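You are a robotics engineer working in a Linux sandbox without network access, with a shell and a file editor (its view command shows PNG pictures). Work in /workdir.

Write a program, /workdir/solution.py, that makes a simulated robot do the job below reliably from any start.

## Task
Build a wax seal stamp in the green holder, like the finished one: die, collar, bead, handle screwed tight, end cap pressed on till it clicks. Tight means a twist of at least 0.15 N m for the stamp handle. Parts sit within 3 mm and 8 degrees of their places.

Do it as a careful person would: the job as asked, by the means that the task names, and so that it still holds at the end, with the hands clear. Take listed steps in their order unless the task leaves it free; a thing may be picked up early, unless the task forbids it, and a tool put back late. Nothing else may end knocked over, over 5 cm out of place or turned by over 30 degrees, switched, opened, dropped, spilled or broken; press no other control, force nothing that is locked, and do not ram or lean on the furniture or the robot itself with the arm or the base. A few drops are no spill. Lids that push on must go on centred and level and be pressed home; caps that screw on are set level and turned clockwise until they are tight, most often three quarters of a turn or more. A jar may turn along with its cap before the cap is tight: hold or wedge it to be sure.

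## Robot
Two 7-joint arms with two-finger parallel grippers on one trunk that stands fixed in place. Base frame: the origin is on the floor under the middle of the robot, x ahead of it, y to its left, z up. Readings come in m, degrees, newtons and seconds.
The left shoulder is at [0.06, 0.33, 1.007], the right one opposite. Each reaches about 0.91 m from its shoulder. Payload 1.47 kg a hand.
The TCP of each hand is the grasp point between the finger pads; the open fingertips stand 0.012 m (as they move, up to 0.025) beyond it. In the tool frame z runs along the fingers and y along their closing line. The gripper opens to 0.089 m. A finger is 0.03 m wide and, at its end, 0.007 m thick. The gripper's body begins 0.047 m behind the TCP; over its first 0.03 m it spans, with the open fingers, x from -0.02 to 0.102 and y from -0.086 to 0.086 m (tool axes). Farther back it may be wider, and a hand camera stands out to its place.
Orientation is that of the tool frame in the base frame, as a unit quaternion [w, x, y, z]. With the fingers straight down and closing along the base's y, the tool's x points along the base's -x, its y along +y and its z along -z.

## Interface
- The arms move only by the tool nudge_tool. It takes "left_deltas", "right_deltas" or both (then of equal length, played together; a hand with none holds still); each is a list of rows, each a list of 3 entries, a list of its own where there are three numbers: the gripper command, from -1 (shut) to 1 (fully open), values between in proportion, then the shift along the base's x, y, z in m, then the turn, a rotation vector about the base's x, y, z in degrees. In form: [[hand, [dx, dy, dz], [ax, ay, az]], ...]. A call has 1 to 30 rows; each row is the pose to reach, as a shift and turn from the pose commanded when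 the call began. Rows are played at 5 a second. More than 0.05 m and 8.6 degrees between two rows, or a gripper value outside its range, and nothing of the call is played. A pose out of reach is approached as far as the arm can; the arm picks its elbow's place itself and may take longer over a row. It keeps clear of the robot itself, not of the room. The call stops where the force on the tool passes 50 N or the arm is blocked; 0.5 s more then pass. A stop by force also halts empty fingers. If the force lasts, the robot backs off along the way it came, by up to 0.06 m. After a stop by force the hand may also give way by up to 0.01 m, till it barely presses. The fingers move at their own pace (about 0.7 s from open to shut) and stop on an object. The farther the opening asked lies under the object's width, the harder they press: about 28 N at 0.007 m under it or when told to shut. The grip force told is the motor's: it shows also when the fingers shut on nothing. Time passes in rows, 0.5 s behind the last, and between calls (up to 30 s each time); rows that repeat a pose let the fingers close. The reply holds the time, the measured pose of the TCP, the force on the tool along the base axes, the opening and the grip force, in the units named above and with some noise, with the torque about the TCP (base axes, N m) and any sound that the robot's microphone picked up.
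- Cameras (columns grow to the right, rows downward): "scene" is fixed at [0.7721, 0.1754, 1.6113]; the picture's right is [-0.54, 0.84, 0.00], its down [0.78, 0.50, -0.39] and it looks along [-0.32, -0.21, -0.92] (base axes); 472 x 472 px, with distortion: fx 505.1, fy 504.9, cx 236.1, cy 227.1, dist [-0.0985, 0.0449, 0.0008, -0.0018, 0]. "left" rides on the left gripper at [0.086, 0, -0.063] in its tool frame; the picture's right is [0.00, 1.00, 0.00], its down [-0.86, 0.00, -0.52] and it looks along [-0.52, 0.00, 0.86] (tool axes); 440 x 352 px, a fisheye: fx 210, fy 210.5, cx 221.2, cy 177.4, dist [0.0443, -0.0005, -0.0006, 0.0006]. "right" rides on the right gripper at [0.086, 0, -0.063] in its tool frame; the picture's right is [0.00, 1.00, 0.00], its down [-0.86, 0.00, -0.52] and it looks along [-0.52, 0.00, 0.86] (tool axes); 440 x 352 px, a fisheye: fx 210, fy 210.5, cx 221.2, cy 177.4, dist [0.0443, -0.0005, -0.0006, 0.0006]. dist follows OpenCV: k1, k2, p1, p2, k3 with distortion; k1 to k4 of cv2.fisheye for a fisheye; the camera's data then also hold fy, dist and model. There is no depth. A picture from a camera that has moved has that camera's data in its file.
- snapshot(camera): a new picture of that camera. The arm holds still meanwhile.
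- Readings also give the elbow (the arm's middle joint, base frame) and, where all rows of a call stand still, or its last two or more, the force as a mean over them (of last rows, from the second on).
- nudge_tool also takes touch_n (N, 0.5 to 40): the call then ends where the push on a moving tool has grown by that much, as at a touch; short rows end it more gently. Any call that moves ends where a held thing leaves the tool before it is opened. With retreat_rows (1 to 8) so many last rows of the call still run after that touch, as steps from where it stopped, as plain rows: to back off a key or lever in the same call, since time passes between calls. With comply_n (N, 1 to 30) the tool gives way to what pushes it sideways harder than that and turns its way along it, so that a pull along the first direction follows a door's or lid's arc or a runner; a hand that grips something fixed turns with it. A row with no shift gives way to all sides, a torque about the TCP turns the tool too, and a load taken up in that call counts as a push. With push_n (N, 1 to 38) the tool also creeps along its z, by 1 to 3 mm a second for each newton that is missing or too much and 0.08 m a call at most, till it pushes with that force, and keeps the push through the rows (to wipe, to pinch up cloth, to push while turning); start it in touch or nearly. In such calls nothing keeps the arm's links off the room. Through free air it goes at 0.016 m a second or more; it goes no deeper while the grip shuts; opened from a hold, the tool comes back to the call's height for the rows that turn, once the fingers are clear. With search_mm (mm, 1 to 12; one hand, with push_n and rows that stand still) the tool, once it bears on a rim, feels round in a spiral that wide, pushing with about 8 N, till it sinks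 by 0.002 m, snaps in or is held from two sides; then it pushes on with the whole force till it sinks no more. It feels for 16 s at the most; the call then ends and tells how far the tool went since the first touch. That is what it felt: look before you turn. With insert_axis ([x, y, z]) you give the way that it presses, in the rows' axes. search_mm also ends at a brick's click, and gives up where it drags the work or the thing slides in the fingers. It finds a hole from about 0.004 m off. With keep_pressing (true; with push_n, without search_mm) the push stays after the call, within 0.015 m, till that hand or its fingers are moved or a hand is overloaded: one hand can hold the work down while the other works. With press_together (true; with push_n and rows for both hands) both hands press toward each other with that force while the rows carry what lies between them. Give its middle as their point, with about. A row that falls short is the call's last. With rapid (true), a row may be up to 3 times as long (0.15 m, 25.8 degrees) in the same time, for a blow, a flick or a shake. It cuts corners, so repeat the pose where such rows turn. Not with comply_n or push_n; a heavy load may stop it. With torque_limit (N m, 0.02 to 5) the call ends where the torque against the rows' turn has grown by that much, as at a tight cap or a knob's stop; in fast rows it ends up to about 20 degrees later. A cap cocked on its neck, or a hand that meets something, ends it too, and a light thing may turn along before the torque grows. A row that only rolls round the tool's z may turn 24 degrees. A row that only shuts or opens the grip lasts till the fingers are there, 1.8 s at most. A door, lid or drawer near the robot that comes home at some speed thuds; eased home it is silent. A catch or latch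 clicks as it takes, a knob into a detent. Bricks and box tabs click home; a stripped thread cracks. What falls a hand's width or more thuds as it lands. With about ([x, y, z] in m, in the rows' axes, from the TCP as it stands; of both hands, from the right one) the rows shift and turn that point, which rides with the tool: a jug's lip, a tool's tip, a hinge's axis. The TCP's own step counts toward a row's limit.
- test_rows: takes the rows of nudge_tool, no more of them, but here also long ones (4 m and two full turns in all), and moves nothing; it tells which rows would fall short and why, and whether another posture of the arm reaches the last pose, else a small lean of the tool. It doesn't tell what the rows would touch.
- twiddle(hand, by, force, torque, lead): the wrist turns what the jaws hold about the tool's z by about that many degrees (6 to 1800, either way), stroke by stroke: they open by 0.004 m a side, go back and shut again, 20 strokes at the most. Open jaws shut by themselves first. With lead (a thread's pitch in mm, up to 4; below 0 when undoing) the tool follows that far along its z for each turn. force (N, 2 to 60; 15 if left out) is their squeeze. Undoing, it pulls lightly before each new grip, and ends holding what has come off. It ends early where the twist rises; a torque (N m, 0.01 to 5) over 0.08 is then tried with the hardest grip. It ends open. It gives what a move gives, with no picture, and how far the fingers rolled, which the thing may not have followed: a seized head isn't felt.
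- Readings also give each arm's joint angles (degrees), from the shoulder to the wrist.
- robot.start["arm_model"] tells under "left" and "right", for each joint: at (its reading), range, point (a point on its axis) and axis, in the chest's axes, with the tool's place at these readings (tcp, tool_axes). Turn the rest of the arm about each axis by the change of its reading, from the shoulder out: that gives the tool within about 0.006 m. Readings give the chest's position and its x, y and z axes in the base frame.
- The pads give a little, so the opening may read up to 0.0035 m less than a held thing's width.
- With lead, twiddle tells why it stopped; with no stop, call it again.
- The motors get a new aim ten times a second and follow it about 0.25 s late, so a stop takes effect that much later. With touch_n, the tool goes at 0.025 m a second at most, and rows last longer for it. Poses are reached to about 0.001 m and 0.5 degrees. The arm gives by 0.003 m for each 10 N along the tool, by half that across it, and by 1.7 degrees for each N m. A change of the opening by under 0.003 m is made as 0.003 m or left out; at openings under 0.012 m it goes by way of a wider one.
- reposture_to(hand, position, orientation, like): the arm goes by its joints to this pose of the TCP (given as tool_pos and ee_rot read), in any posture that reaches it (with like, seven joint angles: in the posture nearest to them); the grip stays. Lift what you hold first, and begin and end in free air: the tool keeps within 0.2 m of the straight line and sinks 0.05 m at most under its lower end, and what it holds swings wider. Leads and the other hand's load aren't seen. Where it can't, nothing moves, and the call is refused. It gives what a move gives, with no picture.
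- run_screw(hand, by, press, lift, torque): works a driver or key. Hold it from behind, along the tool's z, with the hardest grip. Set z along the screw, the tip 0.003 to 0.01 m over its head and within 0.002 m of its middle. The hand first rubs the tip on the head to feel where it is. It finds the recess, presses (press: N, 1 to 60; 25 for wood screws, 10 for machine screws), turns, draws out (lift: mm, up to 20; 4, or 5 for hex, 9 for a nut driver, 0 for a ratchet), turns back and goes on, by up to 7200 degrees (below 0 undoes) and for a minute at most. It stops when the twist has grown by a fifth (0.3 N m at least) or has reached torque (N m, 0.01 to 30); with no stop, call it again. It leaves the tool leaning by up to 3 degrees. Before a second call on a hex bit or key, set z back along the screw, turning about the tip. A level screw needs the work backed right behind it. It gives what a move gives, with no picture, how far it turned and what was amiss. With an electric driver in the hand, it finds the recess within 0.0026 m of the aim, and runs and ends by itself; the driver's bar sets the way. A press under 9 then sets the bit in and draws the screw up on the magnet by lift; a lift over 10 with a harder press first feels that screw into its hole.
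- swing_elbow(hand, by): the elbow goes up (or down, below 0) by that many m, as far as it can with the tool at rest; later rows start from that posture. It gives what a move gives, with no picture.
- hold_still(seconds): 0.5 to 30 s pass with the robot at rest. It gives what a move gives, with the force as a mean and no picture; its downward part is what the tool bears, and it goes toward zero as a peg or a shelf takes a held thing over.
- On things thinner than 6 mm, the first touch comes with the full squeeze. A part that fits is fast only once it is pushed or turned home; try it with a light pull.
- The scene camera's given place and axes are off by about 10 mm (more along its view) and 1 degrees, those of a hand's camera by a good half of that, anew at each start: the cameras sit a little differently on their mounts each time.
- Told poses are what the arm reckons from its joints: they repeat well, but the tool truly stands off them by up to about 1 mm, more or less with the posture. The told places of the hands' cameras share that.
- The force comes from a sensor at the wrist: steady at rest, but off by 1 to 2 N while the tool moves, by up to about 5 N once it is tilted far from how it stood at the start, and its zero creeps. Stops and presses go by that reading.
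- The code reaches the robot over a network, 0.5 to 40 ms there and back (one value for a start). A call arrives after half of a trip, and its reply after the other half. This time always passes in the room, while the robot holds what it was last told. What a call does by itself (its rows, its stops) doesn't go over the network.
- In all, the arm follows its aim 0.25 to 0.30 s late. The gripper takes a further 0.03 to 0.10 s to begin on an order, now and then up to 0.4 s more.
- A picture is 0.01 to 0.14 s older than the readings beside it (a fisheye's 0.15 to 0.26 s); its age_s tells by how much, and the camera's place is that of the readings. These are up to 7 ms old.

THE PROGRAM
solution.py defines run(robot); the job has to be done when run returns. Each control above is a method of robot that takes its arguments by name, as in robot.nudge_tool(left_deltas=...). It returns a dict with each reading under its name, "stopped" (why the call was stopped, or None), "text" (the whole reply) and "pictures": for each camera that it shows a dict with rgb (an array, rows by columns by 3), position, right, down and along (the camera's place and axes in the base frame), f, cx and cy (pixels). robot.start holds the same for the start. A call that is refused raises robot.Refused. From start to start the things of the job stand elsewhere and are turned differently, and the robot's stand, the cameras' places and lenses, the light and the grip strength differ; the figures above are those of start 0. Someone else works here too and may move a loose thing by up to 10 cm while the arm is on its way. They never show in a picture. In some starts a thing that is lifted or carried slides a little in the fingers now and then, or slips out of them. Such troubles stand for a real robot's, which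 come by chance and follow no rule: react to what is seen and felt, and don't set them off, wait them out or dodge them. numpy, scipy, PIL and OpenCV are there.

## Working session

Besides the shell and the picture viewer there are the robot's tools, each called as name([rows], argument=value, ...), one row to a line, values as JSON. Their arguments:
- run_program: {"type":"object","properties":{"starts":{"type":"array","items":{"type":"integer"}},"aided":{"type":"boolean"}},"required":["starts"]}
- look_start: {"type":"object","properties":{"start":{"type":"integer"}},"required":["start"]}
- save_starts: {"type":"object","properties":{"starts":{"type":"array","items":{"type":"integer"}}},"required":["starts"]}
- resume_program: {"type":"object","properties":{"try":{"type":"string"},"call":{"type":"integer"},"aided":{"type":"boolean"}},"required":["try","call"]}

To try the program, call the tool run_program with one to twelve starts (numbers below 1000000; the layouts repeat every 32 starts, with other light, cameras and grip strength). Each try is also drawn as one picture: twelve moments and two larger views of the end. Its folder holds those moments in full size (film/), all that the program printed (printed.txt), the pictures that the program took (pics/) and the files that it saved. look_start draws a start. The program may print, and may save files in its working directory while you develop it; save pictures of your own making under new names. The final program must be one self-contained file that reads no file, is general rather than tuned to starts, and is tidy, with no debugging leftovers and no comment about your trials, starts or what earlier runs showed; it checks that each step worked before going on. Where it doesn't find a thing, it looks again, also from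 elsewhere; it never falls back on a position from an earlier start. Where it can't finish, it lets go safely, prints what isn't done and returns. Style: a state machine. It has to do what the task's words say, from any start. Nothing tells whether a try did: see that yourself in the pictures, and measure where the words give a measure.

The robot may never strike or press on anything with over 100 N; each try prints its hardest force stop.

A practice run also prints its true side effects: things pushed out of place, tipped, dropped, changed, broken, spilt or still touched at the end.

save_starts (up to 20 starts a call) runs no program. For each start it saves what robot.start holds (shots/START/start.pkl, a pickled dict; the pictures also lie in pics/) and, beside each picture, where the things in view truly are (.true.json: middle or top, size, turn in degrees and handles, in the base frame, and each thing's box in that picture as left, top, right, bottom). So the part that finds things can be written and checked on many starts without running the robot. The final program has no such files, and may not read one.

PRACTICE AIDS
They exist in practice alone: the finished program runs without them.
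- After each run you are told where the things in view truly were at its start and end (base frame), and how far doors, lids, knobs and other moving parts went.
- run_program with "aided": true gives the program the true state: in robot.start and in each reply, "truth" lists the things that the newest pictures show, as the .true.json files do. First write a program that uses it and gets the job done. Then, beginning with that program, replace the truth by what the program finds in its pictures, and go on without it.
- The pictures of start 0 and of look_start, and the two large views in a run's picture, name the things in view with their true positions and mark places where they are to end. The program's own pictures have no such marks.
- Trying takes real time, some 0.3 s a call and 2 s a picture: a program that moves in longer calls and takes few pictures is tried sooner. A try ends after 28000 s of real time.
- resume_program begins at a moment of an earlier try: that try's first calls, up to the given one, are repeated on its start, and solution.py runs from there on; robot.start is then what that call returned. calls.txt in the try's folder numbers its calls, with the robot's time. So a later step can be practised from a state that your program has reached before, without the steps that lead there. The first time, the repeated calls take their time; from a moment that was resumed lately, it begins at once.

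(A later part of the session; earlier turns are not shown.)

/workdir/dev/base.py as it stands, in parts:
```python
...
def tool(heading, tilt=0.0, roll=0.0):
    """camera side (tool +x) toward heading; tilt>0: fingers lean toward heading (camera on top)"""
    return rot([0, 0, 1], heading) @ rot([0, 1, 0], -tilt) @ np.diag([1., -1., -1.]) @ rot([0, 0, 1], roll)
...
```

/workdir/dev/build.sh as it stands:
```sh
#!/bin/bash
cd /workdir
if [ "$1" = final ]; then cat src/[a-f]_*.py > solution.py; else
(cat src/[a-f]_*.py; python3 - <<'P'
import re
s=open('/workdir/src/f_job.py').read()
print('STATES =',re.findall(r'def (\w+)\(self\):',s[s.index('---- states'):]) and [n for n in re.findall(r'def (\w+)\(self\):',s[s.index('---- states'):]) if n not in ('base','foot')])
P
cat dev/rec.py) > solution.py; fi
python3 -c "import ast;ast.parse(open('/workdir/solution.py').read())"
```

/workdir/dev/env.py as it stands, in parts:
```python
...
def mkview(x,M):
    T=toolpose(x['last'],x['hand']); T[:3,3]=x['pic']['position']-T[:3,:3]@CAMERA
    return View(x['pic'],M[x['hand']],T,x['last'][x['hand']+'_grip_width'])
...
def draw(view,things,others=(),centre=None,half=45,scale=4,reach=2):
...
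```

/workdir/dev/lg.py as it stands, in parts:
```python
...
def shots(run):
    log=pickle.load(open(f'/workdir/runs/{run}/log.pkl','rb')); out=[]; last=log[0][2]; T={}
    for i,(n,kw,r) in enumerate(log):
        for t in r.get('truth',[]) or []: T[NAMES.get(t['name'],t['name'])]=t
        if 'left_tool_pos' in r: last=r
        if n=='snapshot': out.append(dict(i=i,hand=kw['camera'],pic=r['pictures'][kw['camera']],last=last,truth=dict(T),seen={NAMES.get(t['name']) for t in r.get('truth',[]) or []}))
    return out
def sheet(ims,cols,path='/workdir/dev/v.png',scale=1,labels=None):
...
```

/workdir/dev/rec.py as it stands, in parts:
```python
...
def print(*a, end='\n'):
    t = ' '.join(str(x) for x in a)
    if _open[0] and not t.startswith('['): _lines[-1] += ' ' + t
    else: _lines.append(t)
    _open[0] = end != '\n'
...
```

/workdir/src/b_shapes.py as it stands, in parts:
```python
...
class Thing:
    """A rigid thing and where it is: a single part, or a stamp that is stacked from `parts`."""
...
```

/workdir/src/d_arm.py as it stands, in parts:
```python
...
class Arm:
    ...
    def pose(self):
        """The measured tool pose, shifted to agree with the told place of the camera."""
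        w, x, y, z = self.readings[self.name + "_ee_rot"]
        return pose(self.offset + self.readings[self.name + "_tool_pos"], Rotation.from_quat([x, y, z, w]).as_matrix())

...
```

```bash
cd /workdir; cat src/f_job.py; cat dev/rec.py
```

```text
# ---------------------------------------------------------------- the job

TABLE = 0.76
CRUISE = TABLE + 0.175
# Survey views of the left arm, as the camera's place with heading and tilt; the right arm's are mirrored.
SURVEY = [(0.63, 0.20, 1.04, 0, 15), (0.66, 0.22, 1.03, 80, 15), (0.74, 0.12, 1.01, -10, 0),
          (0.63, 0.02, 1.04, -80, 15), (0.56, 0.08, 1.05, -20, 40)]
FOUND, SEATED = 0.35, 0.4
THREAD_PITCH, THREAD_TURN, TIGHT = 1.25, 1400, 0.25


def freedom(shift, yaw=0.0, rise=0.0):
    return np.diag([shift, shift, rise, 0, 0, np.radians(yaw)])


class Job:
    """The state machine: each state is a method that does one step and returns the next state."""

    def __init__(self, robot):
        self.robot = robot
        readings = dict(robot.start)
        self.arms = [Arm(robot, readings, "left", 1), Arm(robot, readings, "right", -1)]
        self.things, self.built, self.lost, self.decoys = {}, [], [], []
        self.table = self.plan = self.hold = self.width = self.taken = None
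        self.visits = Counter()

    def run(self):
        state = self.survey
        while state:
            self.visits[state, len(self.built)] += 1
            if self.visits[state, len(self.built)] > 12:
                state = self.give_up
            try:
                state = state()
            except (Trouble, self.robot.Refused) as trouble:
                print("Trouble:", trouble)
                state = self.recover if state != self.give_up else None

    # ------------------------------------------------------------ helpers

    @property
    def part(self):
        return self.things[ORDER[len(self.built)]]

    @property
    def builder(self):
        return self.nearest(self.things["holder"].middle)

    @property
    def foot(self):
        """The height of the held part's foot above the table."""
        return (self.arm.pose @ self.hold)[2, 3] - TABLE

    def nearest(self, place):
        return min(self.arms, key=lambda arm: np.linalg.norm(arm.shoulder - place) - 0.001 * (arm is self.arm))

    def others(self, name):
        return [t for t in self.things.values() if t.name != name and t.name not in self.lost]

    def use(self, arm):
        if arm is not self.arm:
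            self.arm.go_home(CRUISE)
        self.arm = arm

    def view_pose(self, eye, heading, tilt):
        R = hand_rotation(heading, tilt)
        return self.arm.within_reach(pose(eye - R @ CAMERA, R), 0.01)

    def view_from(self, T):
        self.arm.opening = FULL_OPENING
        self.arm.follow(self.arm.route(self.arm.commanded, T, CRUISE))
        return self.arm.look()

    def sweep(self, shift=0.0):
        views = []
        for arm in sorted(self.arms, key=lambda arm: arm is not self.arm):
            self.use(arm)
            views += [self.view_from(self.view_pose(np.array([x + shift, y * arm.side, z]), heading * arm.side, tilt))
                      for x, y, z, heading, tilt in SURVEY]
        return views

    def circle(self, place, heights, offset, turns):
        """Views of a place from several sides, each from the lowest height that keeps the hand clear."""
        self.use(self.nearest(place))
        obstacles, views = obstacle_points(self.things.values()), []
        for heading in self.arm.outward(place) + np.array(turns):
            for height in heights:
                T = self.view_pose(place * [1, 1, 0] + euler(heading) @ [offset, 0, TABLE + height], heading, 10)
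                if box_distance(obstacles, T, *gripper_boxes(FULL_OPENING)) > 0.025:
                    break
            views.append(self.view_from(T))
        return views

    def locate(self, name, views, region):
        """Takes the best match in a region of the table for the thing's pose, if it is good enough."""
        others = [t for t in self.others(name) if (name, t.name) != ("holder", "stamp")]
        for place in self.decoys:
            region = region & ~self.table.around(place, 0.015)
        score, thing = find(name, views, self.table, others, region)
        print("   find", name, round(score, 2), thing and (thing.middle.round(3), thing.pose[:3, 2].round(2)))
        if score > FOUND:
            self.things[name] = thing
            self.restack()
        return score > FOUND

    def on_seat(self, name, height, views):
        """The part, if the views show it on the stamp's axis with its foot at that height."""
        base = self.things.get("stamp", self.things["holder"])
        part = Thing(name, pose(base.pose[:3, 3] * [1, 1, 0] + UP * (TABLE + height), base.pose[:3, :3]))
        fit({part: freedom(0.7 * MM, 2)}, views, self.others(name), (3, 2))
        score = likeness(part, views, self.others(name))[0]
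        print("   seat", name, round(score, 2))
        return part if score > SEATED else None

    def restack(self):
        """Makes the stamp of the parts built so far, in the middle of the holder."""
        if self.built:
            self.things["stamp"] = Thing("stamp", shifted(self.things["holder"].pose, UP * SEAT["die"]), self.built)

    def calibrate(self, views, arms, reaches):
        things = list(self.things.values())
        fit({t: ON_TABLE for t in things if t.name != "sample"}, views, things, reaches, [a.mount for a in arms])

    def see_hold(self, view, shift, rise):
        """Measures how the part sits in the fingers."""
        part = self.part
        part.pose = before = view.tool @ self.hold
        fit({part: freedom(shift, 3, rise)}, [view], (), (6, 4, 3, 2, 2))
        print("   hold", np.round((part.pose - before)[:3, 3] @ euler(hand_angles(view.tool)[0]) / MM, 2), np.round(gap(part.pose, before)[1], 1),
              np.round(likeness(part, [view]), 2))
        self.hold = inverse(view.tool) @ part.pose

    def see_work(self, views):
        """Measures where the holder and the stamp in it stand; tells whether they are there at all."""
        holder, things = self.things["holder"], self.others("")
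        before = holder.pose
        fit({holder: freedom(0.01, 10)}, views, things, (9, 6, 4, 3, 2))
        score = likeness(holder, views, things)[0]
        print("   holder", np.round((holder.pose - before)[:2, 3] / MM, 2), np.round(score, 2), end=" ")
        if not score > 0.6:
            holder.pose = before
            return False
        if self.built:
            self.restack()
            stamp, things = self.things["stamp"], self.others("")
            fit({stamp: freedom(MM, 2)}, views, things, (4, 3, 2, 2))
            print("stamp", np.round((stamp.pose - holder.pose)[:2, 3] / MM, 2), np.round(likeness(stamp, views, things), 2))
        return True

    def carry_way(self, start, goal, hold):
        """The lowest way on which the hand and its part pass everything else."""
        obstacles = obstacle_points(self.others(self.part.name))
        hand = gripper_boxes(opening_for(self.part))
        load = self.part.points.min(0)[None], self.part.points.max(0)[None]
        for height in max(start[2, 3] + 0.015, goal[2, 3]) + np.arange(0, 0.16, 0.015):
            way = self.arm.route(start, goal, height)
            poses = [T for a, b in zip(way, way[1:-1]) for T in between(a, b, 0.01)] + way[:1]
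            if all(min(box_distance(obstacles, T, *hand), box_distance(obstacles, T @ hold, *load),
                       lowest(T, *hand) - TABLE, lowest(T @ hold, *load) - TABLE) > 0.011 for T in poses):
                break
        return way

    def above_place(self, plan):
        """Where a carry ends: over the table, or where the camera sees past the part onto the work."""
        if plan.aim != "mount":
            return shifted(plan.place, UP * 0.015)
        name = self.part.name
        back = euler(hand_angles(plan.place)[0])[:, 0] * -VIEW_BACK
        return shifted(plan.place, back + UP * (ENTRY[name] + VIEW_GAP - REST[name]))

    def seat_pose(self, height):
        """The tool pose that holds the part in line with the work, its foot at `height` above the table."""
        heading, holder = hand_angles(self.arm.commanded)[0], self.things["holder"]
        if self.part.name == "die":
            heading = square_heading(self.hold, holder, heading)
        axis = self.things.get("stamp", holder).pose[:3, 3] * [1, 1, 0]
        return placing_pose(self.hold, axis + UP * (TABLE + height), heading)

    def holding(self):
        return self.hold is not None and abs(self.arm.width - self.width) < 3.5 * MM

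    def let_go(self):
        """Opens the fingers and draws them back along their own length, then up."""
        arm = self.arm
        self.hold = None
        arm.grip(max(arm.opening, arm.width + 0.014))
        T = arm.commanded
        back = shifted(T, -T[:3, 2] * 0.035 if abs(hand_angles(T)[1]) > 32 else UP * 0.02)
        arm.follow([back, arm.within_reach(shifted(back, UP * 0.025), 0.002)], step=0.01)

    def missing(self, name):
        if name not in self.lost:
            self.lost.append(name)
        return self.search if self.hold is None else self.put_back

    def dropped(self):
        print("The", self.part.name, "left the fingers.")
        self.part.pose = shifted(self.part.pose, (self.arm.pose[:3, 3] - self.part.middle) * [1, 1, 0])
        self.hold = None
        return self.missing(self.part.name)

    # ------------------------------------------------------------ states

    def survey(self):
        """Looks over the table with both hands, finds the things and corrects the cameras' mounts."""
        for arm in self.arms:
            arm.reposture()
        views = self.sweep(-0.02 * (self.visits[self.survey, 0] - 1))
        self.table = Table(views, TABLE)
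        if not self.locate("holder", views, self.table.usable):
            self.arm.go_home(CRUISE)
            return self.survey
        self.calibrate(views, self.arms, (14, 10, 6, 4))
        self.table = Table(views, TABLE)
        for name in ("sample", "bead", "handle", "cap", "die", "collar"):
            if not self.locate(name, views, self.table.usable):
                self.lost.append(name)
            if name == "handle":
                self.calibrate(views, self.arms, (5, 3, 2))
        for arm in sorted(self.arms, key=lambda arm: arm is self.builder):
            self.calibrate([v for v in views if v.mount is arm.mount], [arm], (4, 3, 2, 2))
        return self.search if self.lost else self.choose

    def search(self):
        """Looks for a lost thing: from above where it was last, then over the whole table."""
        name = self.lost[0]
        if name in self.things:
            place = self.things[name].middle
            views = self.circle(place, [0.25], 0.06, (-50, 0, 50))
            if name in ORDER[1:] and name == self.part.name and gap(pose(place), self.things["holder"].pose)[0] < 0.15:
                part = self.see_work(views) and self.on_seat(name, REST[name], views)
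                if part:
                    self.things[name] = part
                    self.lost.remove(name)
                    return self.choose if name in ("handle", "cap") else self.record
            if self.locate(name, views, self.table.around(place, 0.15)):
                return self.inspect
        views = self.sweep(0.025 * (self.visits[self.search, len(self.built)] % 3 - 1))
        return self.inspect if self.locate(name, views, self.table.usable) else self.search

    def inspect(self):
        """Looks closely at a thing that was just found or put down, to see how it lies."""
        name = self.lost[0]
        place = self.things[name].middle
        views = self.circle(place, np.arange(0.16, 0.27, 0.02), 0.06, (-60, 0, 60))
        if self.locate(name, views, self.table.around(place, 0.06)):
            self.lost.remove(name)
            self.decoys.clear()
        else:
            self.decoys.append(place)
        return self.search if self.lost else self.choose

    def choose(self):
        """Picks the best plan for the next part that the arm can really carry out."""
        for plan in Planner(self, self.part).plans():
            self.use(plan.arm)
            T = grasp_pose(self.part, *plan.angles)
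            way = plan.arm.route(plan.arm.commanded, shifted(T, UP * HOVER), CRUISE) + [T]
            way += self.carry_way(T, self.above_place(plan), inverse(T) @ self.part.pose) + [plan.place]
            if plan.arm.can_follow(way):
                self.plan = plan
                print(self.part.name, plan.arm.name, plan.aim, np.round(plan.angles), hand_angles(plan.place).round())
                return self.approach
        raise Trouble("no way to take the " + self.part.name)

    def approach(self):
        """Hovers over the part and looks whether it is still there."""
        arm, part = self.arm, self.part
        arm.opening = opening_for(part)
        arm.go(arm.route(arm.commanded, shifted(grasp_pose(part, *self.plan.angles), UP * HOVER), CRUISE))
        view, before = arm.look(), part.pose
        fit({part: freedom(0.01, 20)}, [view], self.others(part.name), (7, 5, 3, 2, 2))
        score = likeness(part, [view], self.others(part.name))[0]
        print("   near", round(score, 2), np.round((part.pose - before)[:2, 3] / MM, 1))
        if not score > FOUND:
            part.pose = before
            return self.missing(part.name)
        if part.name == "cap" and reversed_cap(part, view):
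            part.pose = part.pose @ pose(UP * part.height, euler(0, 180))
            return self.choose
        distance, angle = gap(part.pose, before)
        lying = not (part.upright or part.inverted)
        if distance > 5 * MM or (angle > 6 and (part.square or lying)):
            return self.choose
        if lying:
            turned = wrap(bearing(part.pose[:3, 2]) - bearing(before[:3, 2]))
            self.plan = self.plan._replace(angles=np.add(self.plan.angles, [turned, 0, 0]))
        return self.grasp

    def grasp(self):
        """Takes the part, and checks by the opening that it is between the fingers."""
        arm, part = self.arm, self.part
        T = grasp_pose(part, *self.plan.angles)
        height, self.width, _ = hold_on(part)
        arm.go([shifted(T, UP * (HOVER - 5 * MM))])
        for force in (4, 6):
            arm.feel(T, force, step=4 * MM)
            if gap(arm.pose, T)[0] < 1.5 * MM:
                arm.grip(self.width - 0.009)
                hold = inverse(arm.pose) @ part.pose
                self.hold, self.taken = shifted(hold, -apply(hold, UP * height) * [0, 1, 0]), T
                break
        if not self.holding():
            self.let_go()
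            return self.missing(part.name)
        if part.upright:
            self.see_hold(arm.look(), 3 * MM, 0)
        return self.carry

    def carry(self):
        """Takes the part to just above its place."""
        arm = self.arm
        reply = arm.follow(self.carry_way(arm.commanded, self.above_place(self.plan), self.hold), step=0.02)
        if not self.holding():
            return self.dropped()
        if reply["stopped"]:
            raise Trouble(reply["stopped"])
        return self.align if self.plan.aim == "mount" else self.set_down

    def set_down(self):
        """Puts the part on the table, where the next grasp can take it."""
        arm, part = self.arm, self.part
        arm.feel(shifted(self.plan.place, -UP * 0.006), 2)
        part.pose = arm.pose @ self.hold
        self.let_go()
        self.lost.insert(0, part.name)
        return self.inspect

    def put_back(self):
        """Returns the held part to where it was taken."""
        self.plan = self.plan._replace(place=self.taken, aim="lay")
        return self.carry

    def align(self):
        """Sees the held part and the work in one picture, so that the camera's errors cancel."""
        view = self.arm.look()
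        self.see_hold(view, 0.2 * MM, 2 * MM)
        if not self.see_work([view]):
            return self.missing("holder")
        self.plan = self.plan._replace(place=self.seat_pose(REST[self.part.name]))
        distance, angle = gap(self.arm.pose, self.above_place(self.plan))
        if distance > 4 * MM or angle > 4:
            self.arm.go([self.above_place(self.plan)])
            return self.align
        return self.insert

    def insert(self):
        """Lowers the part; where it lands on the rim, feels for the way in."""
        arm, name = self.arm, self.part.name
        entry, rest = self.seat_pose(ENTRY[name]), self.seat_pose(REST[name])
        arm.go([shifted(entry, UP * 0.01)])
        arm.feel(shifted(rest, -UP * 4 * MM), 8, step=1.5 * MM)
        print("   first", np.round((arm.pose - entry)[:2, 3] / MM, 2), "entry", round((self.foot - ENTRY[name]) / MM, 1), "rest", round((self.foot - REST[name]) / MM, 1))
        if self.holding() and self.foot > REST[name] + 1.5 * MM:
            reply = arm.follow([arm.commanded], rest=2, push_n=8, search_mm=3, insert_axis=[0, 0, -1])
            print("   search", np.round((arm.pose - entry)[:2, 3] / MM, 2), "rest", round((self.foot - REST[name]) / MM, 1), reply[arm.name + "_force"], reply["stopped"])
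            arm.follow([shifted(arm.pose, -np.array(reply[arm.name + "_force"]) * -GIVE)], rest=1)
            print("   eased", np.round((arm.pose - entry)[:2, 3] / MM, 2), "rest", round((self.foot - REST[name]) / MM, 1), arm.readings[arm.name + "_force"])
        if not self.holding():
            return self.dropped()
        if self.foot > (REST[name] + ENTRY[name]) / 2:
            arm.follow([shifted(arm.commanded, UP * 0.012), self.above_place(self.plan)], step=0.01)
            return self.align
        return {"handle": self.screw, "cap": self.press}.get(name, self.release)

    def screw(self):
        """Runs the handle down its thread, then tightens it."""
        arm = self.arm
        for _ in range(5):
            reply = arm.call("twiddle", hand=arm.name, by=540, force=15, torque=0.07, lead=THREAD_PITCH)
            print("   twiddle", reply["fingers rolled"], round(self.foot / MM, 1))
            if reply["stopped"]:
                break
        reply = arm.call("twiddle", hand=arm.name, by=25, force=15, torque=TIGHT, lead=THREAD_PITCH)
        print("   tighten", reply["fingers rolled"], reply["stopped"], round(self.foot / MM, 1))
        arm.opening = arm.width
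        return self.release

    def press(self):
        """Presses the cap till it clicks."""
        arm = self.arm
        for force in (14, 22, 30):
            reply = arm.feel(shifted(arm.commanded, -UP * (force * 0.35 + 3) * MM), force)
            print("   press", reply.get("heard"), round(self.foot / MM, 1), reply[arm.name + "_force"])
            if reply.get("heard"):
                break
        arm.follow([self.seat_pose(SEAT["cap"])], step=MM)
        return self.release

    def release(self):
        """Lets go of the mounted part and looks whether it sits in its place."""
        part = self.part
        part.pose = self.arm.pose @ self.hold
        self.let_go()
        views = [self.arm.look()]
        self.lost.append(part.name)
        if self.see_work(views) and self.on_seat(part.name, SEAT[part.name], views):
            self.lost.remove(part.name)
            return self.record
        return self.search

    def record(self):
        """Counts the part as built."""
        self.built.append(self.things.pop(self.part.name).name)
        self.restack()
        return self.finish if self.built == ORDER else self.choose

    def recover(self):
        """After a move that failed: puts back what is held, parks the arm and looks again."""
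        if self.holding() and self.plan.place is not self.taken:
            return self.put_back
        self.let_go()
        self.arm.go_home(CRUISE)
        return self.missing(self.part.name)

    def finish(self):
        self.arm.go_home(CRUISE)
        print("The stamp is built.")

    def give_up(self):
        self.let_go()
        self.arm.go_home(CRUISE)
        print("Not done:", ", ".join(ORDER[len(self.built):]))


GIVE = np.array([0.15, 0.15, 0.3]) * MM


def run(robot):
    Job(robot).run()

import pickle, traceback, copy, builtins, time as _time
NAMES={'die holder':'holder','square bee die':'die','stamp collar':'collar','porcelain bead':'bead','stamp handle':'handle','brass end cap':'cap','finished seal stamp':'sample'}
_lines = []
_open = [False]
def print(*a, end='\n'):
    t = ' '.join(str(x) for x in a)
    if _open[0] and not t.startswith('['): _lines[-1] += ' ' + t
    else: _lines.append(t)
    _open[0] = end != '\n'
class Recorder:
    def __init__(s, robot):
        s._r = robot; s.start = robot.start; s.Refused = robot.Refused
        s.log = [('start', {}, robot.start)]; s.truth = {}; s.clock = 0; s.job = None
        s.note(robot.start)
    def note(s, r):
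        s.clock = r.get('clock', s.clock)
        for t in r.get('truth', []) or []:
            if t['name'] in NAMES: s.truth[NAMES[t['name']]] = t
    def __getattr__(s, name):
        f = getattr(s._r, name)
        def call(**kw):
            r = f(**kw); j = s.job
            r2 = dict(r)
            if name != 'snapshot': r2.pop('pictures', None)
            else: r2['job'] = dict(things={n: t.pose.copy() for n, t in j.things.items()}, hold=None if j.hold is None else j.hold.copy(), built=list(j.built), mounts={a.name: a.mount.copy() for a in j.arms}, state=j.state_name)
            s.log.append((name, kw, r2)); s.note(r)
            if name == 'test_rows' and 'short' in r['text']: print('   test:', r['text'][:170])
            if r.get('heard'): print('   heard', r['heard'])
            if r.get('stopped') and 'as much as was asked' not in r['stopped'] and 'torque asked' not in r['stopped'] and 'it sank' not in r['stopped']: print('   stopped:', r['stopped'][:150])
            if name == 'snapshot' and j.state_name not in ('survey', 'search') and len(j.built) < 5:
                n = ORDER[len(j.built)]
                for t in r.get('truth', []) or []:
                    if NAMES.get(t['name']) == n and n in j.things and j.state_name != 'release':
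                        T = j.arm.pose @ j.hold if j.hold is not None else j.things[n].pose
                        c = apply(T, UP * {'die': .0245, 'collar': .006, 'bead': .0065, 'handle': .029, 'cap': .006}[n])
                        print('   pic', len(s.log) - 1, 'true-believed', np.round((np.array(t['centre']) - c) * 1e3, 1), 'tilt', t['tilt'], 'yaw', t['yaw'])
            return r
        return call
def _traced(name, f):
    def state(self):
        self.state_name = name
        print('[%d %.0fs] %s' % (len(self.robot.log) - 1, self.robot.clock, name))
        return f(self)
    state.__name__ = name
    return state
for _n in STATES: setattr(Job, _n, _traced(_n, getattr(Job, _n)))
def run(robot0):
    robot = Recorder(robot0); job = robot.job = Job(robot); job.state_name = ''
    try: job.run()
    except KeyboardInterrupt: print("ABORT")
    except Exception: print(traceback.format_exc())
    finally:
        pickle.dump(robot.log, open('log.pkl', 'wb')); open('trace.txt', 'w').write('\n'.join(_lines) + '\n')
        builtins.print(_lines[-1][-300:])
```

```bash
cd /workdir; dev/build.sh; python3 -m pyflakes solution.py 2>/dev/null | head; cat dev/lg.py dev/env.py dev/sab.py dev/al.py; ls runs | tail -20
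```

```text
import pickle,numpy as np,cv2,sys
NAMES={'die holder':'holder','square bee die':'die','stamp collar':'collar','porcelain bead':'bead','stamp handle':'handle','brass end cap':'cap','finished seal stamp':'sample'}
def shots(run):
    log=pickle.load(open(f'/workdir/runs/{run}/log.pkl','rb')); out=[]; last=log[0][2]; T={}
    for i,(n,kw,r) in enumerate(log):
        for t in r.get('truth',[]) or []: T[NAMES.get(t['name'],t['name'])]=t
        if 'left_tool_pos' in r: last=r
        if n=='snapshot': out.append(dict(i=i,hand=kw['camera'],pic=r['pictures'][kw['camera']],last=last,truth=dict(T),seen={NAMES.get(t['name']) for t in r.get('truth',[]) or []}))
    return out
def sheet(ims,cols,path='/workdir/dev/v.png',scale=1,labels=None):
    o=[]
    for i,im in enumerate(ims):
        im=np.ascontiguousarray(np.clip(im,0,255).astype(np.uint8)[...,::-1]) if im.ndim==3 else cv2.cvtColor(np.clip(im,0,255).astype(np.uint8),cv2.COLOR_GRAY2BGR)
        if scale!=1: im=cv2.resize(im,None,fx=scale,fy=scale,interpolation=cv2.INTER_AREA if scale<1 else cv2.INTER_CUBIC)
        cv2.putText(im,str(labels[i] if labels else i),(3,14),0,0.5,(0,0,255),1); o.append(im)
    H=max(i.shape[0] for i in o);W=max(i.shape[1] for i in o)
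    o=[cv2.copyMakeBorder(i,0,H-i.shape[0],0,W-i.shape[1],0) for i in o]
    while len(o)%cols: o.append(o[0]*0)
    cv2.imwrite(path,np.vstack([np.hstack(o[i:i+cols]) for i in range(0,len(o),cols)]))
if __name__=='__main__':
    S=shots(sys.argv[1]); idx=eval(sys.argv[2]) if len(sys.argv)>2 else range(len(S))
    sheet([S[i]['pic']['rgb'] for i in idx],int(sys.argv[3]) if len(sys.argv)>3 else 4,scale=float(sys.argv[4]) if len(sys.argv)>4 else 1,labels=['%d:%d'%(i,S[i]['i']) for i in idx])
import sys,glob,time,warnings; sys.path.insert(0,'/workdir/dev')
for f in sorted(glob.glob('/workdir/src/[a-e]_*.py')): exec(compile(open(f).read(),f,'exec'))
from lg import *
np.set_printoptions(precision=2,suppress=True,linewidth=200)
def toolpose(last,h):
    q=last[h+'_ee_rot']; return pose(last[h+'_tool_pos'],Rotation.from_quat(q[1:]+q[:1]).as_matrix())
def mkview(x,M):
    T=toolpose(x['last'],x['hand']); T[:3,3]=x['pic']['position']-T[:3,:3]@CAMERA
    return View(x['pic'],M[x['hand']],T,x['last'][x['hand']+'_grip_width'])
def from_truth(n,t,flip=False):
    th=Thing(n); c=np.array(t['centre'])
    if n=='handle' and t['tilt']>45:
        R=euler(t['yaw']+180*flip,82); th.pose=pose(c-R@UP*0.029,R)
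    else: th.pose=pose([c[0],c[1],t['foot_top_z'][0]],euler(t['yaw']))
    return th
def draw(view,things,others=(),centre=None,half=45,scale=4,reach=2):
    uv0=view.project(things[0].middle if centre is None else centre); u,v=np.clip(uv0,0,[439,351]).astype(int)
    im=cv2.copyMakeBorder(view.rgb.astype(np.uint8),half,half,half,half,0)[v:v+2*half,u:u+2*half]
    im=cv2.resize(im,None,fx=scale,fy=scale,interpolation=cv2.INTER_CUBIC)
    for t in things:
        L=Outline(t,view,others)
        for p,o in zip(L.uv,L.outer):
            q=(p-[u-half,v-half]+0.5)*scale-0.5
            cv2.circle(im,(int(q[0]*16),int(q[1]*16)),16,(255,0,255) if o else (0,255,0),-1,cv2.LINE_AA,4)
    return im
# dev only: drop parts by opening the fingers, and record how they lie
def _shoot(self, n):
    self.state_name = 'search'
    t = self.robot.truth[n]; place = np.array(t['centre']) * [1, 1, 0] + UP * (self.table + 0.25); out = self.arm.outward(place)
    for aside, turned in ((-0.05, -30), (0.05, 30)): self.view_from(place + aside * euler(out)[:, 1], out + turned, 20)
    t = self.robot.truth[n]; print('   fell', n, t['centre'], t['tilt'], t['yaw'])
    place = np.array(t['centre']) * [1, 1, 0] + UP * (self.table + 0.17); out = self.arm.outward(place)
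    for turned in (-50, 0, 50): self.view_from(place + 0.04 * euler(out + turned)[:, 0], out + turned, 10)
def _choose(self):
    rng = np.random.default_rng(int(self.things['holder'].pose[0, 3] * 1e5))
    for n in ('collar', 'bead', 'cap', 'die'):
        part = self.things[n]; P = Planner(self, part)
        cost, arm, angles, T = P.picks()[0]
        self.use(arm); arm.opening = opening_for(part)
        arm.go(arm.route(arm.commanded, shifted(T, UP * HOVER), self.cruise))
        v = arm.look(); fit({part: freedom(0.01, 20)}, [v], self.others(n), (7, 5, 3, 2, 2))
        if not likeness(part, [v], self.others(n))[0] > FOUND: print('moved', n); continue
        T = grasp_pose(part, *angles); arm.go([shifted(T, UP * 0.03)]); arm.feel(T, 5, step=4 * MM); arm.grip(hold_on(part)[1] - 0.009)
        place = P.spots()[0][1]; tilt = rng.uniform(55, 85) if n != 'cap' else rng.uniform(70, 88)
        G = arm.within_reach(pose(place + UP * rng.uniform(0.06, 0.08), hand_rotation(arm.outward(place) + 20 * arm.side, tilt)), 0.01)
        r = arm.follow(arm.route(arm.commanded, G, self.cruise), step=0.02); arm.grip(0.06); arm.follow([shifted(arm.commanded, UP * 0.08)])
        self.state_name = 'search'; arm.look(); _shoot(self, n)
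        part.pose = shifted(part.pose, np.array(self.robot.truth[n]['centre']) - part.middle)
    self.arm.go_home(self.cruise)
Job.choose = _choose
from env import *
def state(run,i):
    log=pickle.load(open(f'/workdir/runs/{run}/log.pkl','rb'))
    x=[s for s in shots(run) if s['i']==i][0]; J=log[i][2]['job']; v=mkview(x,J['mounts'])
    T={n:Thing(n,p) for n,p in J['things'].items()}
    if J['hold'] is not None: T[ORDER[len(J['built'])]].pose=v.tool@J['hold']
    return v,T,J,x
if __name__=='__main__':
    ims=[];L=[]
    for a in sys.argv[1:]:
        run,i=a.split(':'); v,T,J,x=state(run,int(i))
        c=T['holder'].pose[:3,3]+UP*0.06
        th=[T[n] for n in ['holder']+ORDER[:len(J['built'])+1]]
        ims.append(draw(v,th,list(T.values()),centre=c,half=55,scale=4)); L.append(a)
    sheet(ims,4,labels=L)
010_start0
011_start0
012_start1
012_start10
012_start13
012_start2
012_start22
012_start3
012_start4
012_start7
013_start0
014_start0
015_start1
015_start2
015_start3
015_start4
016_start13
016_start5
016_start6
016_start9
```

run_program(starts=[0,1], aided=true)

```text
start 0: the program ran to its end; ended at 475 s after 149 calls; force stops 0; side effects: none; picture: runs/017_start0/film.png
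truly, at the start (base frame, m): die holder middle [0.574, 0.085, 0.773], turned 12.0 degrees; square bee die middle [0.618, 0.201, 0.784], turned 67.0 degrees; stamp collar middle [0.669, 0.158, 0.766], turned 174.0 degrees; porcelain bead middle [0.755, -0.029, 0.766], turned 69.0 degrees; stamp handle middle [0.584, -0.114, 0.775], turned -77.0 degrees; brass end cap middle [0.74, 0.114, 0.766], turned -140.0 degrees; finished seal stamp middle [0.69, -0.165, 0.811], turned -100.0 degrees
truly, at the end (base frame, m): die holder middle [0.574, 0.085, 0.773], turned 12.0 degrees; square bee die middle [0.574, 0.085, 0.806], turned 13.0 degrees; stamp collar middle [0.575, 0.085, 0.801], turned 166.0 degrees; porcelain bead middle [0.575, 0.085, 0.813], turned 86.0 degrees; stamp handle middle [0.574, 0.085, 0.849], turned 43.0 degrees; brass end cap middle [0.574, 0.085, 0.878], turned -148.0 degrees; finished seal stamp middle [0.69, -0.165, 0.811], turned -100.0 degrees
truly, parts that move: top check of the blue pad turns from 0 (shut) to 170 (open) degrees: -0 at the start, -0 to -0 on the way, -0 at the end; top check of the purple pad turns from 0 (shut) to 170 (open) degrees: -0 at the start, -0 to -0 on the way, -0 at the end; black album cover turns from 0 (shut) to 178 (open) degrees: -0 at the start, -0 to -0 on the way, -0 at the end; red diamond book cover turns from 0 (shut) to 178 (open) degrees: -0 at the start, -0 to -0 on the way, -0 at the end
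The stamp is built.

start 1: the program ran to its end; ended at 1076 s after 416 calls; force stops 0; side effects: none; picture: runs/017_start1/film.png
truly, at the start (base frame, m): die holder middle [0.691, -0.096, 0.773], turned 67.0 degrees; square bee die middle [0.69, -0.186, 0.784], turned -4.0 degrees; stamp collar middle [0.735, 0.062, 0.766], turned 43.0 degrees; porcelain bead middle [0.61, 0.177, 0.766], turned 165.0 degrees; stamp handle middle [0.621, -0.249, 0.775], turned 140.0 degrees; brass end cap middle [0.678, 0.033, 0.766], turned -95.0 degrees; finished seal stamp middle [0.69, -0.265, 0.811], turned -100.0 degrees
truly, at the end (base frame, m): die holder middle [0.691, -0.096, 0.773], turned 67.0 degrees; square bee die middle [0.691, -0.096, 0.806], turned -23.0 degrees; stamp collar middle [0.692, -0.096, 0.801], turned 32.0 degrees; porcelain bead middle [0.61, 0.177, 0.766], turned 165.0 degrees; stamp handle middle [0.621, -0.249, 0.775], turned 140.0 degrees; brass end cap middle [0.678, 0.033, 0.766], turned -95.0 degrees; finished seal stamp middle [0.69, -0.265, 0.811], turned -100.0 degrees
truly, parts that move: red diamond book cover turns from 0 (shut) to 178 (open) degrees: -0 at the start, -0 to -0 on the way, -0 at the end; top check of the blue pad turns from 0 (shut) to 170 (open) degrees: -0 at the start, -0 to -0 on the way, -0 at the end; top check of the purple pad turns from 0 (shut) to 170 (open) degrees: -0 at the start, -0 to -0 on the way, -0 at the end; black album cover turns from 0 (shut) to 178 (open) degrees: -0 at the start, -0 to -0 on the way, -0 at the end
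Not done: collar, bead, handle, cap
```

```bash
cd /workdir; cat runs/017_start0/trace.txt | cut -c1-200; echo ======; head -90 runs/017_start1/trace.txt | cut -c1-200
```

```text
[0 0s] survey
   find holder 0.82 (array([0.58 , 0.087, 0.773]), array([0., 0., 1.]))
   find sample 0.5 (array([ 0.692, -0.165,  0.81 ]), array([0., 0., 1.]))
   find bead 0.83 (array([ 0.756, -0.027,  0.767]), array([0., 0., 1.]))
   find handle 0.77 (array([ 0.586, -0.115,  0.774]), array([-0.23,  0.96,  0.14]))
   find cap 0.94 (array([0.74 , 0.116, 0.765]), array([0., 0., 1.]))
   find die 0.79 (array([0.617, 0.202, 0.784]), array([0., 0., 1.]))
   find collar 0.86 (array([0.668, 0.159, 0.766]), array([0., 0., 1.]))
[23 56s] choose
die left mount [2. 0. 0.] [-53.   0.   0.]
[25 83s] approach
   pic 27 true-believed [ 1.  -0.7 -0.5] tilt 0 yaw 67.0
   near 0.97 [-0.5 -0.1]
[27 89s] grasp
   pic 31 true-believed [ 1.5 -1.   0.5] tilt 0 yaw 67.0
   hold [-0.55 -0.75  0.  ] 0.9 [0.91]
[31 94s] carry
[32 98s] align
   pic 33 true-believed [ 1.6 -1.2 -0.2] tilt 0 yaw 13.0
   hold [ 0.03 -0.03  0.09] 0.8 [0.8]
   holder [-0.24  0.21] 1.0
[33 98s] insert
   first [ 0.18 -0.11] entry -1.2 rest 3.6
   search [ 0.48 -0.21] rest 0.0 [-0.8, 0.5, 0.5] stopped in row 3 (left hand): it sank and bears again, or is held from two sides; the commanded pose is now the measured one
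   eased [ 0.48 -0.21] rest 0.0 [-0.9, 0.3, 0.5]
[37 115s] release
   holder [-0.08 -0.04] 0.96    seat die 0.85
[40 119s] record
[40 119s] choose
collar left mount [-16.   0.   0.] [-25.  -0.   0.]
[41 119s] approach
   pic 43 true-believed [ 0.6 -0.3  0. ] tilt 0 yaw 174.0
   near 0.76 [-0.6 -0.3]
[43 124s] grasp
   pic 47 true-believed [ 1.2 -0.9  0. ] tilt 0 yaw 174.0
   hold [-0.43 -0.85  0.  ] 0.0 [0.88]
[47 129s] carry
[48 133s] align
   pic 49 true-believed [ 2.3 -1.1  0.3] tilt 0 yaw 165.0
   hold [ 0.03  0.01 -0.27] 0.0 [0.86]
   holder [-0.48 -0.5 ] 1.0 stamp [0.36 0.04] [0.95]
[49 133s] insert
   first [ 0.45 -0.1 ] entry -36.3 rest 0.1
[52 143s] release
   holder [0.65 0.52] 0.98 stamp [ 0.16 -0.32] [0.82]
   seat collar 0.52
[55 146s] record
[55 146s] choose
bead right mount [24. 15.  0.] [39. 15.  0.]
[57 152s] approach
   pic 59 true-believed [ 0.8 -0.9 -0.5] tilt 0 yaw 69.0
   near 1.0 [ 2.4 -2.5]
[59 158s] grasp
   pic 63 true-believed [-1.3  0.8  0.5] tilt 0 yaw 69.0
   hold [-0.27 -0.43  0.  ] 0.0 [0.98]
[63 164s] carry
[64 169s] align
   pic 65 true-believed [-1.9  1.3  0.6] tilt 0 yaw 85.0
   hold [ 0.06 -0.    0.31] 0.0 [0.99]
   holder [ 2.86 -1.96] 1.0 stamp [ 0.63 -0.76] [0.67]
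[66 170s] align
   pic 67 true-believed [-1.8  1.4 -0. ] tilt 0 yaw 85.0
   hold [ 0.06 -0.03  0.15] 0.0 [0.99]
   holder [0.06 0.02] 1.0 stamp [ 0.74 -0.72] [0.65]
[67 170s] insert
   first [-0.32  0.94] entry -23.9 rest 0.3
[69 178s] release
   holder [-0.78 -0.19] 1.0 stamp [ 1.02 -0.04] [0.47]
   seat bead 0.87
[72 182s] record
[72 182s] choose
handle left stand [284.  45.   0.] [-70. -37.   0.]
[74 189s] approach
   pic 76 true-believed [0.2 0.1 0.7] tilt 82 yaw -77.0
   near 0.94 [-0.8  0.5]
[76 196s] grasp
[79 201s] carry
   stopped: stopped in row 5 (left hand): the held thing left the tool; the commanded pose is now the measured one
The handle left the fingers.
[80 202s] search
   find handle 0.88 (array([ 0.589, -0.12 ,  0.774]), array([-0.22,  0.97,  0.14]))
[87 221s] inspect
   pic 89 true-believed [-1.5  1.5  0.7] tilt 81 yaw -8.0
   pic 91 true-believed [-1.5  1.5  0.7] tilt 81 yaw -8.0
   pic 93 true-believed [-1.5  1.5  0.7] tilt 81 yaw -8.0
   find handle 0.9 (array([ 0.589, -0.12 ,  0.774]), array([-0.22,  0.96,  0.14]))
[93 239s] choose
handle left stand [283.  45.   0.] [ 50. -37.   0.]
[95 246s] approach
   pic 98 true-believed [-1.4  1.7  0.7] tilt 81 yaw -8.0
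   near 0.95 [-3.1  2.1]
[98 254s] grasp
[101 259s] carry
[103 267s] set_down
[106 275s] inspect
   pic 109 true-believed [-0.1 -0.6 -0.7] tilt 0 yaw 78.0
   pic 111 true-believed [-0.1 -0.6 -0.7] tilt 0 yaw 78.0
   pic 113 true-believed [-0.1 -0.6 -0.7] tilt 0 yaw 78.0
   find handle 0.88 (array([0.634, 0.227, 0.789]), array([0., 0., 1.]))
[113 293s] choose
handle left mount [-10.   0.   0.] [-26.  -0.   0.]
[114 293s] approach
   pic 116 true-believed [ 0.4 -0.2  0. ] tilt 0 yaw 78.0
   near 0.89 [0.3 0. ]
[116 300s] grasp
   pic 120 true-believed [-0.  -0.6 -0. ] tilt 0 yaw 78.0
   hold [-0.4  -0.73  0.  ] 0.0 [0.77]
[120 305s] carry
[121 310s] align
   pic 122 true-believed [ 1.  -0.7 -0.1] tilt 0 yaw 63.0
   hold [ 0.14 -0.12  0.25] 0.0 [0.72]
   holder [-2.67  1.86] 0.99 stamp [0.96 0.55] [0.73]
[122 310s] insert
   first [ 0.35 -0.7 ] entry -5.7 rest 0.3
[124 315s] screw
   twiddle 540.0 63.7
   twiddle 540.0 62.9
   twiddle 318.0 61.9
   tighten 8.0 the twist at the wrist rose to the torque asked for 62.0
[128 434s] release
   holder [0.72 0.07] 0.88 stamp [0.16 0.46] [0.35]
   seat handle 0.89
[131 438s] record
[131 438s] choose
cap left mount [-18.   0.   0.] [-25.  -0.   0.]
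[132 438s] approach
   pic 135 true-believed [ 0.4 -0.9  0. ] tilt 0 yaw -140.0
   near 0.88 [ 0.3 -0.3]
   rough 0.156
[135 446s] grasp
   pic 139 true-believed [ 0.1 -0.8 -0. ] tilt 0 yaw -140.0
   hold [-0.36 -1.34  0.  ] 0.0 [0.47]
[139 452s] carry
[140 457s] align
   pic 141 true-believed [ 1.3 -0.2 -0.5] tilt 0 yaw -148.0
   hold [ 0.    0.06 -0.33] 0.0 [0.75]
   holder [-0.32 -0.06] 0.99 stamp [0.25 0.04] [0.85]
[141 457s] insert
   first [-0.01 -0.36] entry -5.3 rest -0.6
[143 462s] press
   heard snap
   press snap 111.5 [-1.9, 0.7, 13.5]
[145 466s] release
   holder [-0.11 -0.08] 0.99 stamp [0.16 0.1 ] [0.59]
   seat cap 0.96
[148 470s] record
[148 470s] finish
The stamp is built.
======
[0 0s] survey
   find holder 0.69 (array([ 0.695, -0.1  ,  0.773]), array([0., 0., 1.]))
   find sample 0.66 (array([ 0.689, -0.266,  0.81 ]), array([0., 0., 1.]))
   find bead 0.87 (array([0.613, 0.176, 0.767]), array([0., 0., 1.]))
   find handle 0.88 (array([ 0.62 , -0.249,  0.774]), array([ 0.76, -0.64,  0.14]))
   find cap 0.94 (array([0.679, 0.032, 0.765]), array([0., 0., 1.]))
   find die 0.73 (array([ 0.69 , -0.187,  0.784]), array([0., 0., 1.]))
   find collar 0.89 (array([0.736, 0.06 , 0.766]), array([0., 0., 1.]))
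[23 57s] choose
die right mount [58.  0.  0.] [39. -0.  0.]
[24 57s] approach
   pic 26 true-believed [ 0.2  0.2 -0.5] tilt 0 yaw -4.0
   near 0.88 [-0.2 -0. ]
[26 88s] grasp
   pic 30 true-believed [0.5 0.  0.5] tilt 0 yaw -4.0
   hold [-0.37 -0.78  0.  ] 0.4 [0.74]
[30 94s] carry
[31 97s] align
   pic 32 true-believed [ 0.4  1.6 -0.5] tilt 0 yaw -23.0
   hold [ 0.   -0.12  0.  ] 0.3 [0.56]
   holder [ 0.16 -0.4 ] 1.0
[32 97s] insert
   first [-0.36  0.14] entry -5.0 rest -0.2
[34 102s] release
   holder [-0.08  0.14] 0.96    seat die 0.76
[37 106s] record
[37 106s] choose
collar left mount [-22.  15.   0.] [-34.  15.   0.]
[39 112s] approach
   pic 41 true-believed [0.4 0.9 0. ] tilt 0 yaw 43.0
   near 0.64 [ 1.6 -0.7]
[41 118s] grasp
   pic 45 true-believed [-1.2  0.4  0. ] tilt 0 yaw 44.0
   hold [-0.36 -0.93  0.  ] 0.0 [0.75]
[45 124s] carry
[46 128s] align
   pic 47 true-believed [-0.1  1.4 -0.3] tilt 0 yaw 32.0
   hold [-0.03  0.01 -0.36] 0.0 [0.51]
   holder [ 0.98 -0.33] 1.0 stamp [0.05 0.56] [0.7]
[47 128s] insert
   first [0.65 0.04] entry -36.0 rest 0.4
[50 138s] release
   holder [-0.1  -0.27] 1.0 stamp [0.74 0.3 ] [0.71]
   seat collar 0.27
[53 142s] search
   holder [-1.16  0.67] 1.0 stamp [0.8  0.28] [0.55]
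   seat collar 0.3
   find collar 0.02 (array([ 0.671, -0.049,  0.792]), array([0.44, 0.9 , 0.  ]))
   find collar 0.4 (array([ 0.855, -0.096,  0.77 ]), array([-0.99,  0.1 ,  0.  ]))
[82 218s] inspect
   pic 85 true-believed [-1.627e+02 -1.000e-01  3.050e+01] tilt 0 yaw 32.0
   pic 87 true-believed [-1.627e+02 -1.000e-01  3.050e+01] tilt 0 yaw 32.0
   pic 89 true-believed [-1.627e+02 -1.000e-01  3.050e+01] tilt 0 yaw 32.0
   find collar 0.24 (array([ 0.855, -0.104,  0.766]), array([0., 0., 1.]))
[89 241s] search
   find collar 0.22 (array([ 0.856, -0.028,  0.766]), array([0., 0., 1.]))
   find collar 0.41 (array([ 0.853, -0.358,  0.77 ]), array([-0.17,  0.99,  0.  ]))
[116 307s] inspect
   pic 119 true-believed [-160.7  261.6   30.5] tilt 0 yaw 32.0
   pic 121 true-believed [-160.7  261.6   30.5] tilt 0 yaw 32.0
   pic 123 true-believed [-160.7  261.6   30.5] tilt 0 yaw 32.0
   find collar 0.19 (array([ 0.84 , -0.391,  0.766]), array([0., 0., 1.]))
[123 330s] search
   find collar 0.24 (array([ 0.84 , -0.39 ,  0.766]), array([0., 0., 1.]))
   find collar 0.29 (array([ 0.855, -0.035,  0.77 ]), array([-0.93,  0.37,  0.  ]))
[151 397s] search
   find collar 0.29 (array([ 0.848, -0.396,  0.766]), array([0., 0., 1.]))
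   find collar 0.29 (array([ 0.855, -0.055,  0.77 ]), array([-0.94,  0.33,  0.  ]))
[180 470s] search
   find collar 0.31 (array([ 0.847, -0.395,  0.766]), array([0., 0., 1.]))
   find collar 0.42 (array([ 0.844, -0.368,  0.77 ]), array([-0.18,  0.98,  0.  ]))
[208 540s] inspect
   pic 211 true-believed [-151.8  272.3   30.5] tilt 0 yaw 32.0
   pic 213 true-believed [-151.8  272.3   30.5] tilt 0 yaw 32.0
   pic 215 true-believed [-151.8  272.3   30.5] tilt 0 yaw 32.0
   find collar 0.16 (array([ 0.849, -0.397,  0.77 ]), array([-0.9 ,  0.43,  0.  ]))
[215 563s] search
   find collar 0.3 (array([ 0.847, -0.395,  0.766]), array([0., 0., 1.]))
   find collar 0.31 (array([0.856, 0.125, 0.77 ]), array([-0.34,  0.94,  0.  ]))
[243 630s] search
   find collar 0.28 (array([ 0.841, -0.391,  0.766]), array([0., 0., 1.]))
   find collar 0.34 (array([ 0.798, -0.46 ,  0.766]), array([0., 0., 1.]))
[272 704s] search
   find collar 0.33 (array([ 0.803, -0.472,  0.766]), array([0., 0., 1.]))
   find collar 0.35 (array([ 0.804, -0.459,  0.766]), array([0., 0., 1.]))
[300 773s] search
   find collar 0.29 (array([ 0.847, -0.396,  0.766]), array([0., 0., 1.]))
   find collar 0.32 (array([ 0.855, -0.058,  0.77 ]), array([-0.98,  0.19,  0.  ]))
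[329 846s] search
   find collar 0.31 (array([ 0.847, -0.396,  0.766]), array([0., 0., 1.]))
```

```bash
cd /workdir/dev; cat > al.py <<'E'
from env import *
def state(run,i):
    log=pickle.load(open(f'/workdir/runs/{run}/log.pkl','rb'))
    x=[s for s in shots(run) if s['i']==i][0]; J=log[i][2]['job']; v=mkview(x,J['mounts'])
    T={n:Thing(n,p,J['built'] if n=='stamp' else ORDER) for n,p in J['things'].items()}
    if J['hold'] is not None: T[ORDER[len(J['built'])]].pose=v.tool@J['hold']
    return v,T,J,x
if __name__=='__main__':
    ims=[];L=[]
    for a in sys.argv[1:]:
        run,i=a.split(':'); v,T,J,x=state(run,int(i))
        c=T['holder'].pose[:3,3]+UP*0.05
        th=[T[n] for n in ['holder','stamp']+ORDER[len(J['built']):][:1] if n in T]
        ims.append(draw(v,[th[0]],list(T.values()),centre=c,half=50,scale=4)); L.append(a)
    sheet(ims,4,labels=L)
E
python3 al.py 017_start1:53 017_start1:55 017_start1:57 017_start1:59 017_start0:55 017_start0:72 017_start0:131 017_start0:148
```

```text
Traceback (most recent call last):
  File "/workdir/dev/al.py", line 11, in <module>
    run,i=a.split(':'); v,T,J,x=state(run,int(i))
                                ~~~~~^^^^^^^^^^^^
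  File "/workdir/dev/al.py", line 4, in state
    x=[s for s in shots(run) if s['i']==i][0]; J=log[i][2]['job']; v=mkview(x,J['mounts'])
      ~~~~~~~~~~~~~~~~~~~~~~~~~~~~~~~~~~~~^^^
IndexError: list index out of range
```

```bash
cd /workdir/dev; python3 -c "
from lg import *
print([s['i'] for s in shots('017_start1')][10:26])"; python3 al.py 017_start1:53 017_start1:56 017_start1:58 017_start1:60 017_start0:55 017_start0:72 017_start0:131 017_start0:148
```

```text
[26, 30, 32, 37, 41, 45, 47, 53, 56, 58, 60, 62, 64, 66, 68, 70]
```

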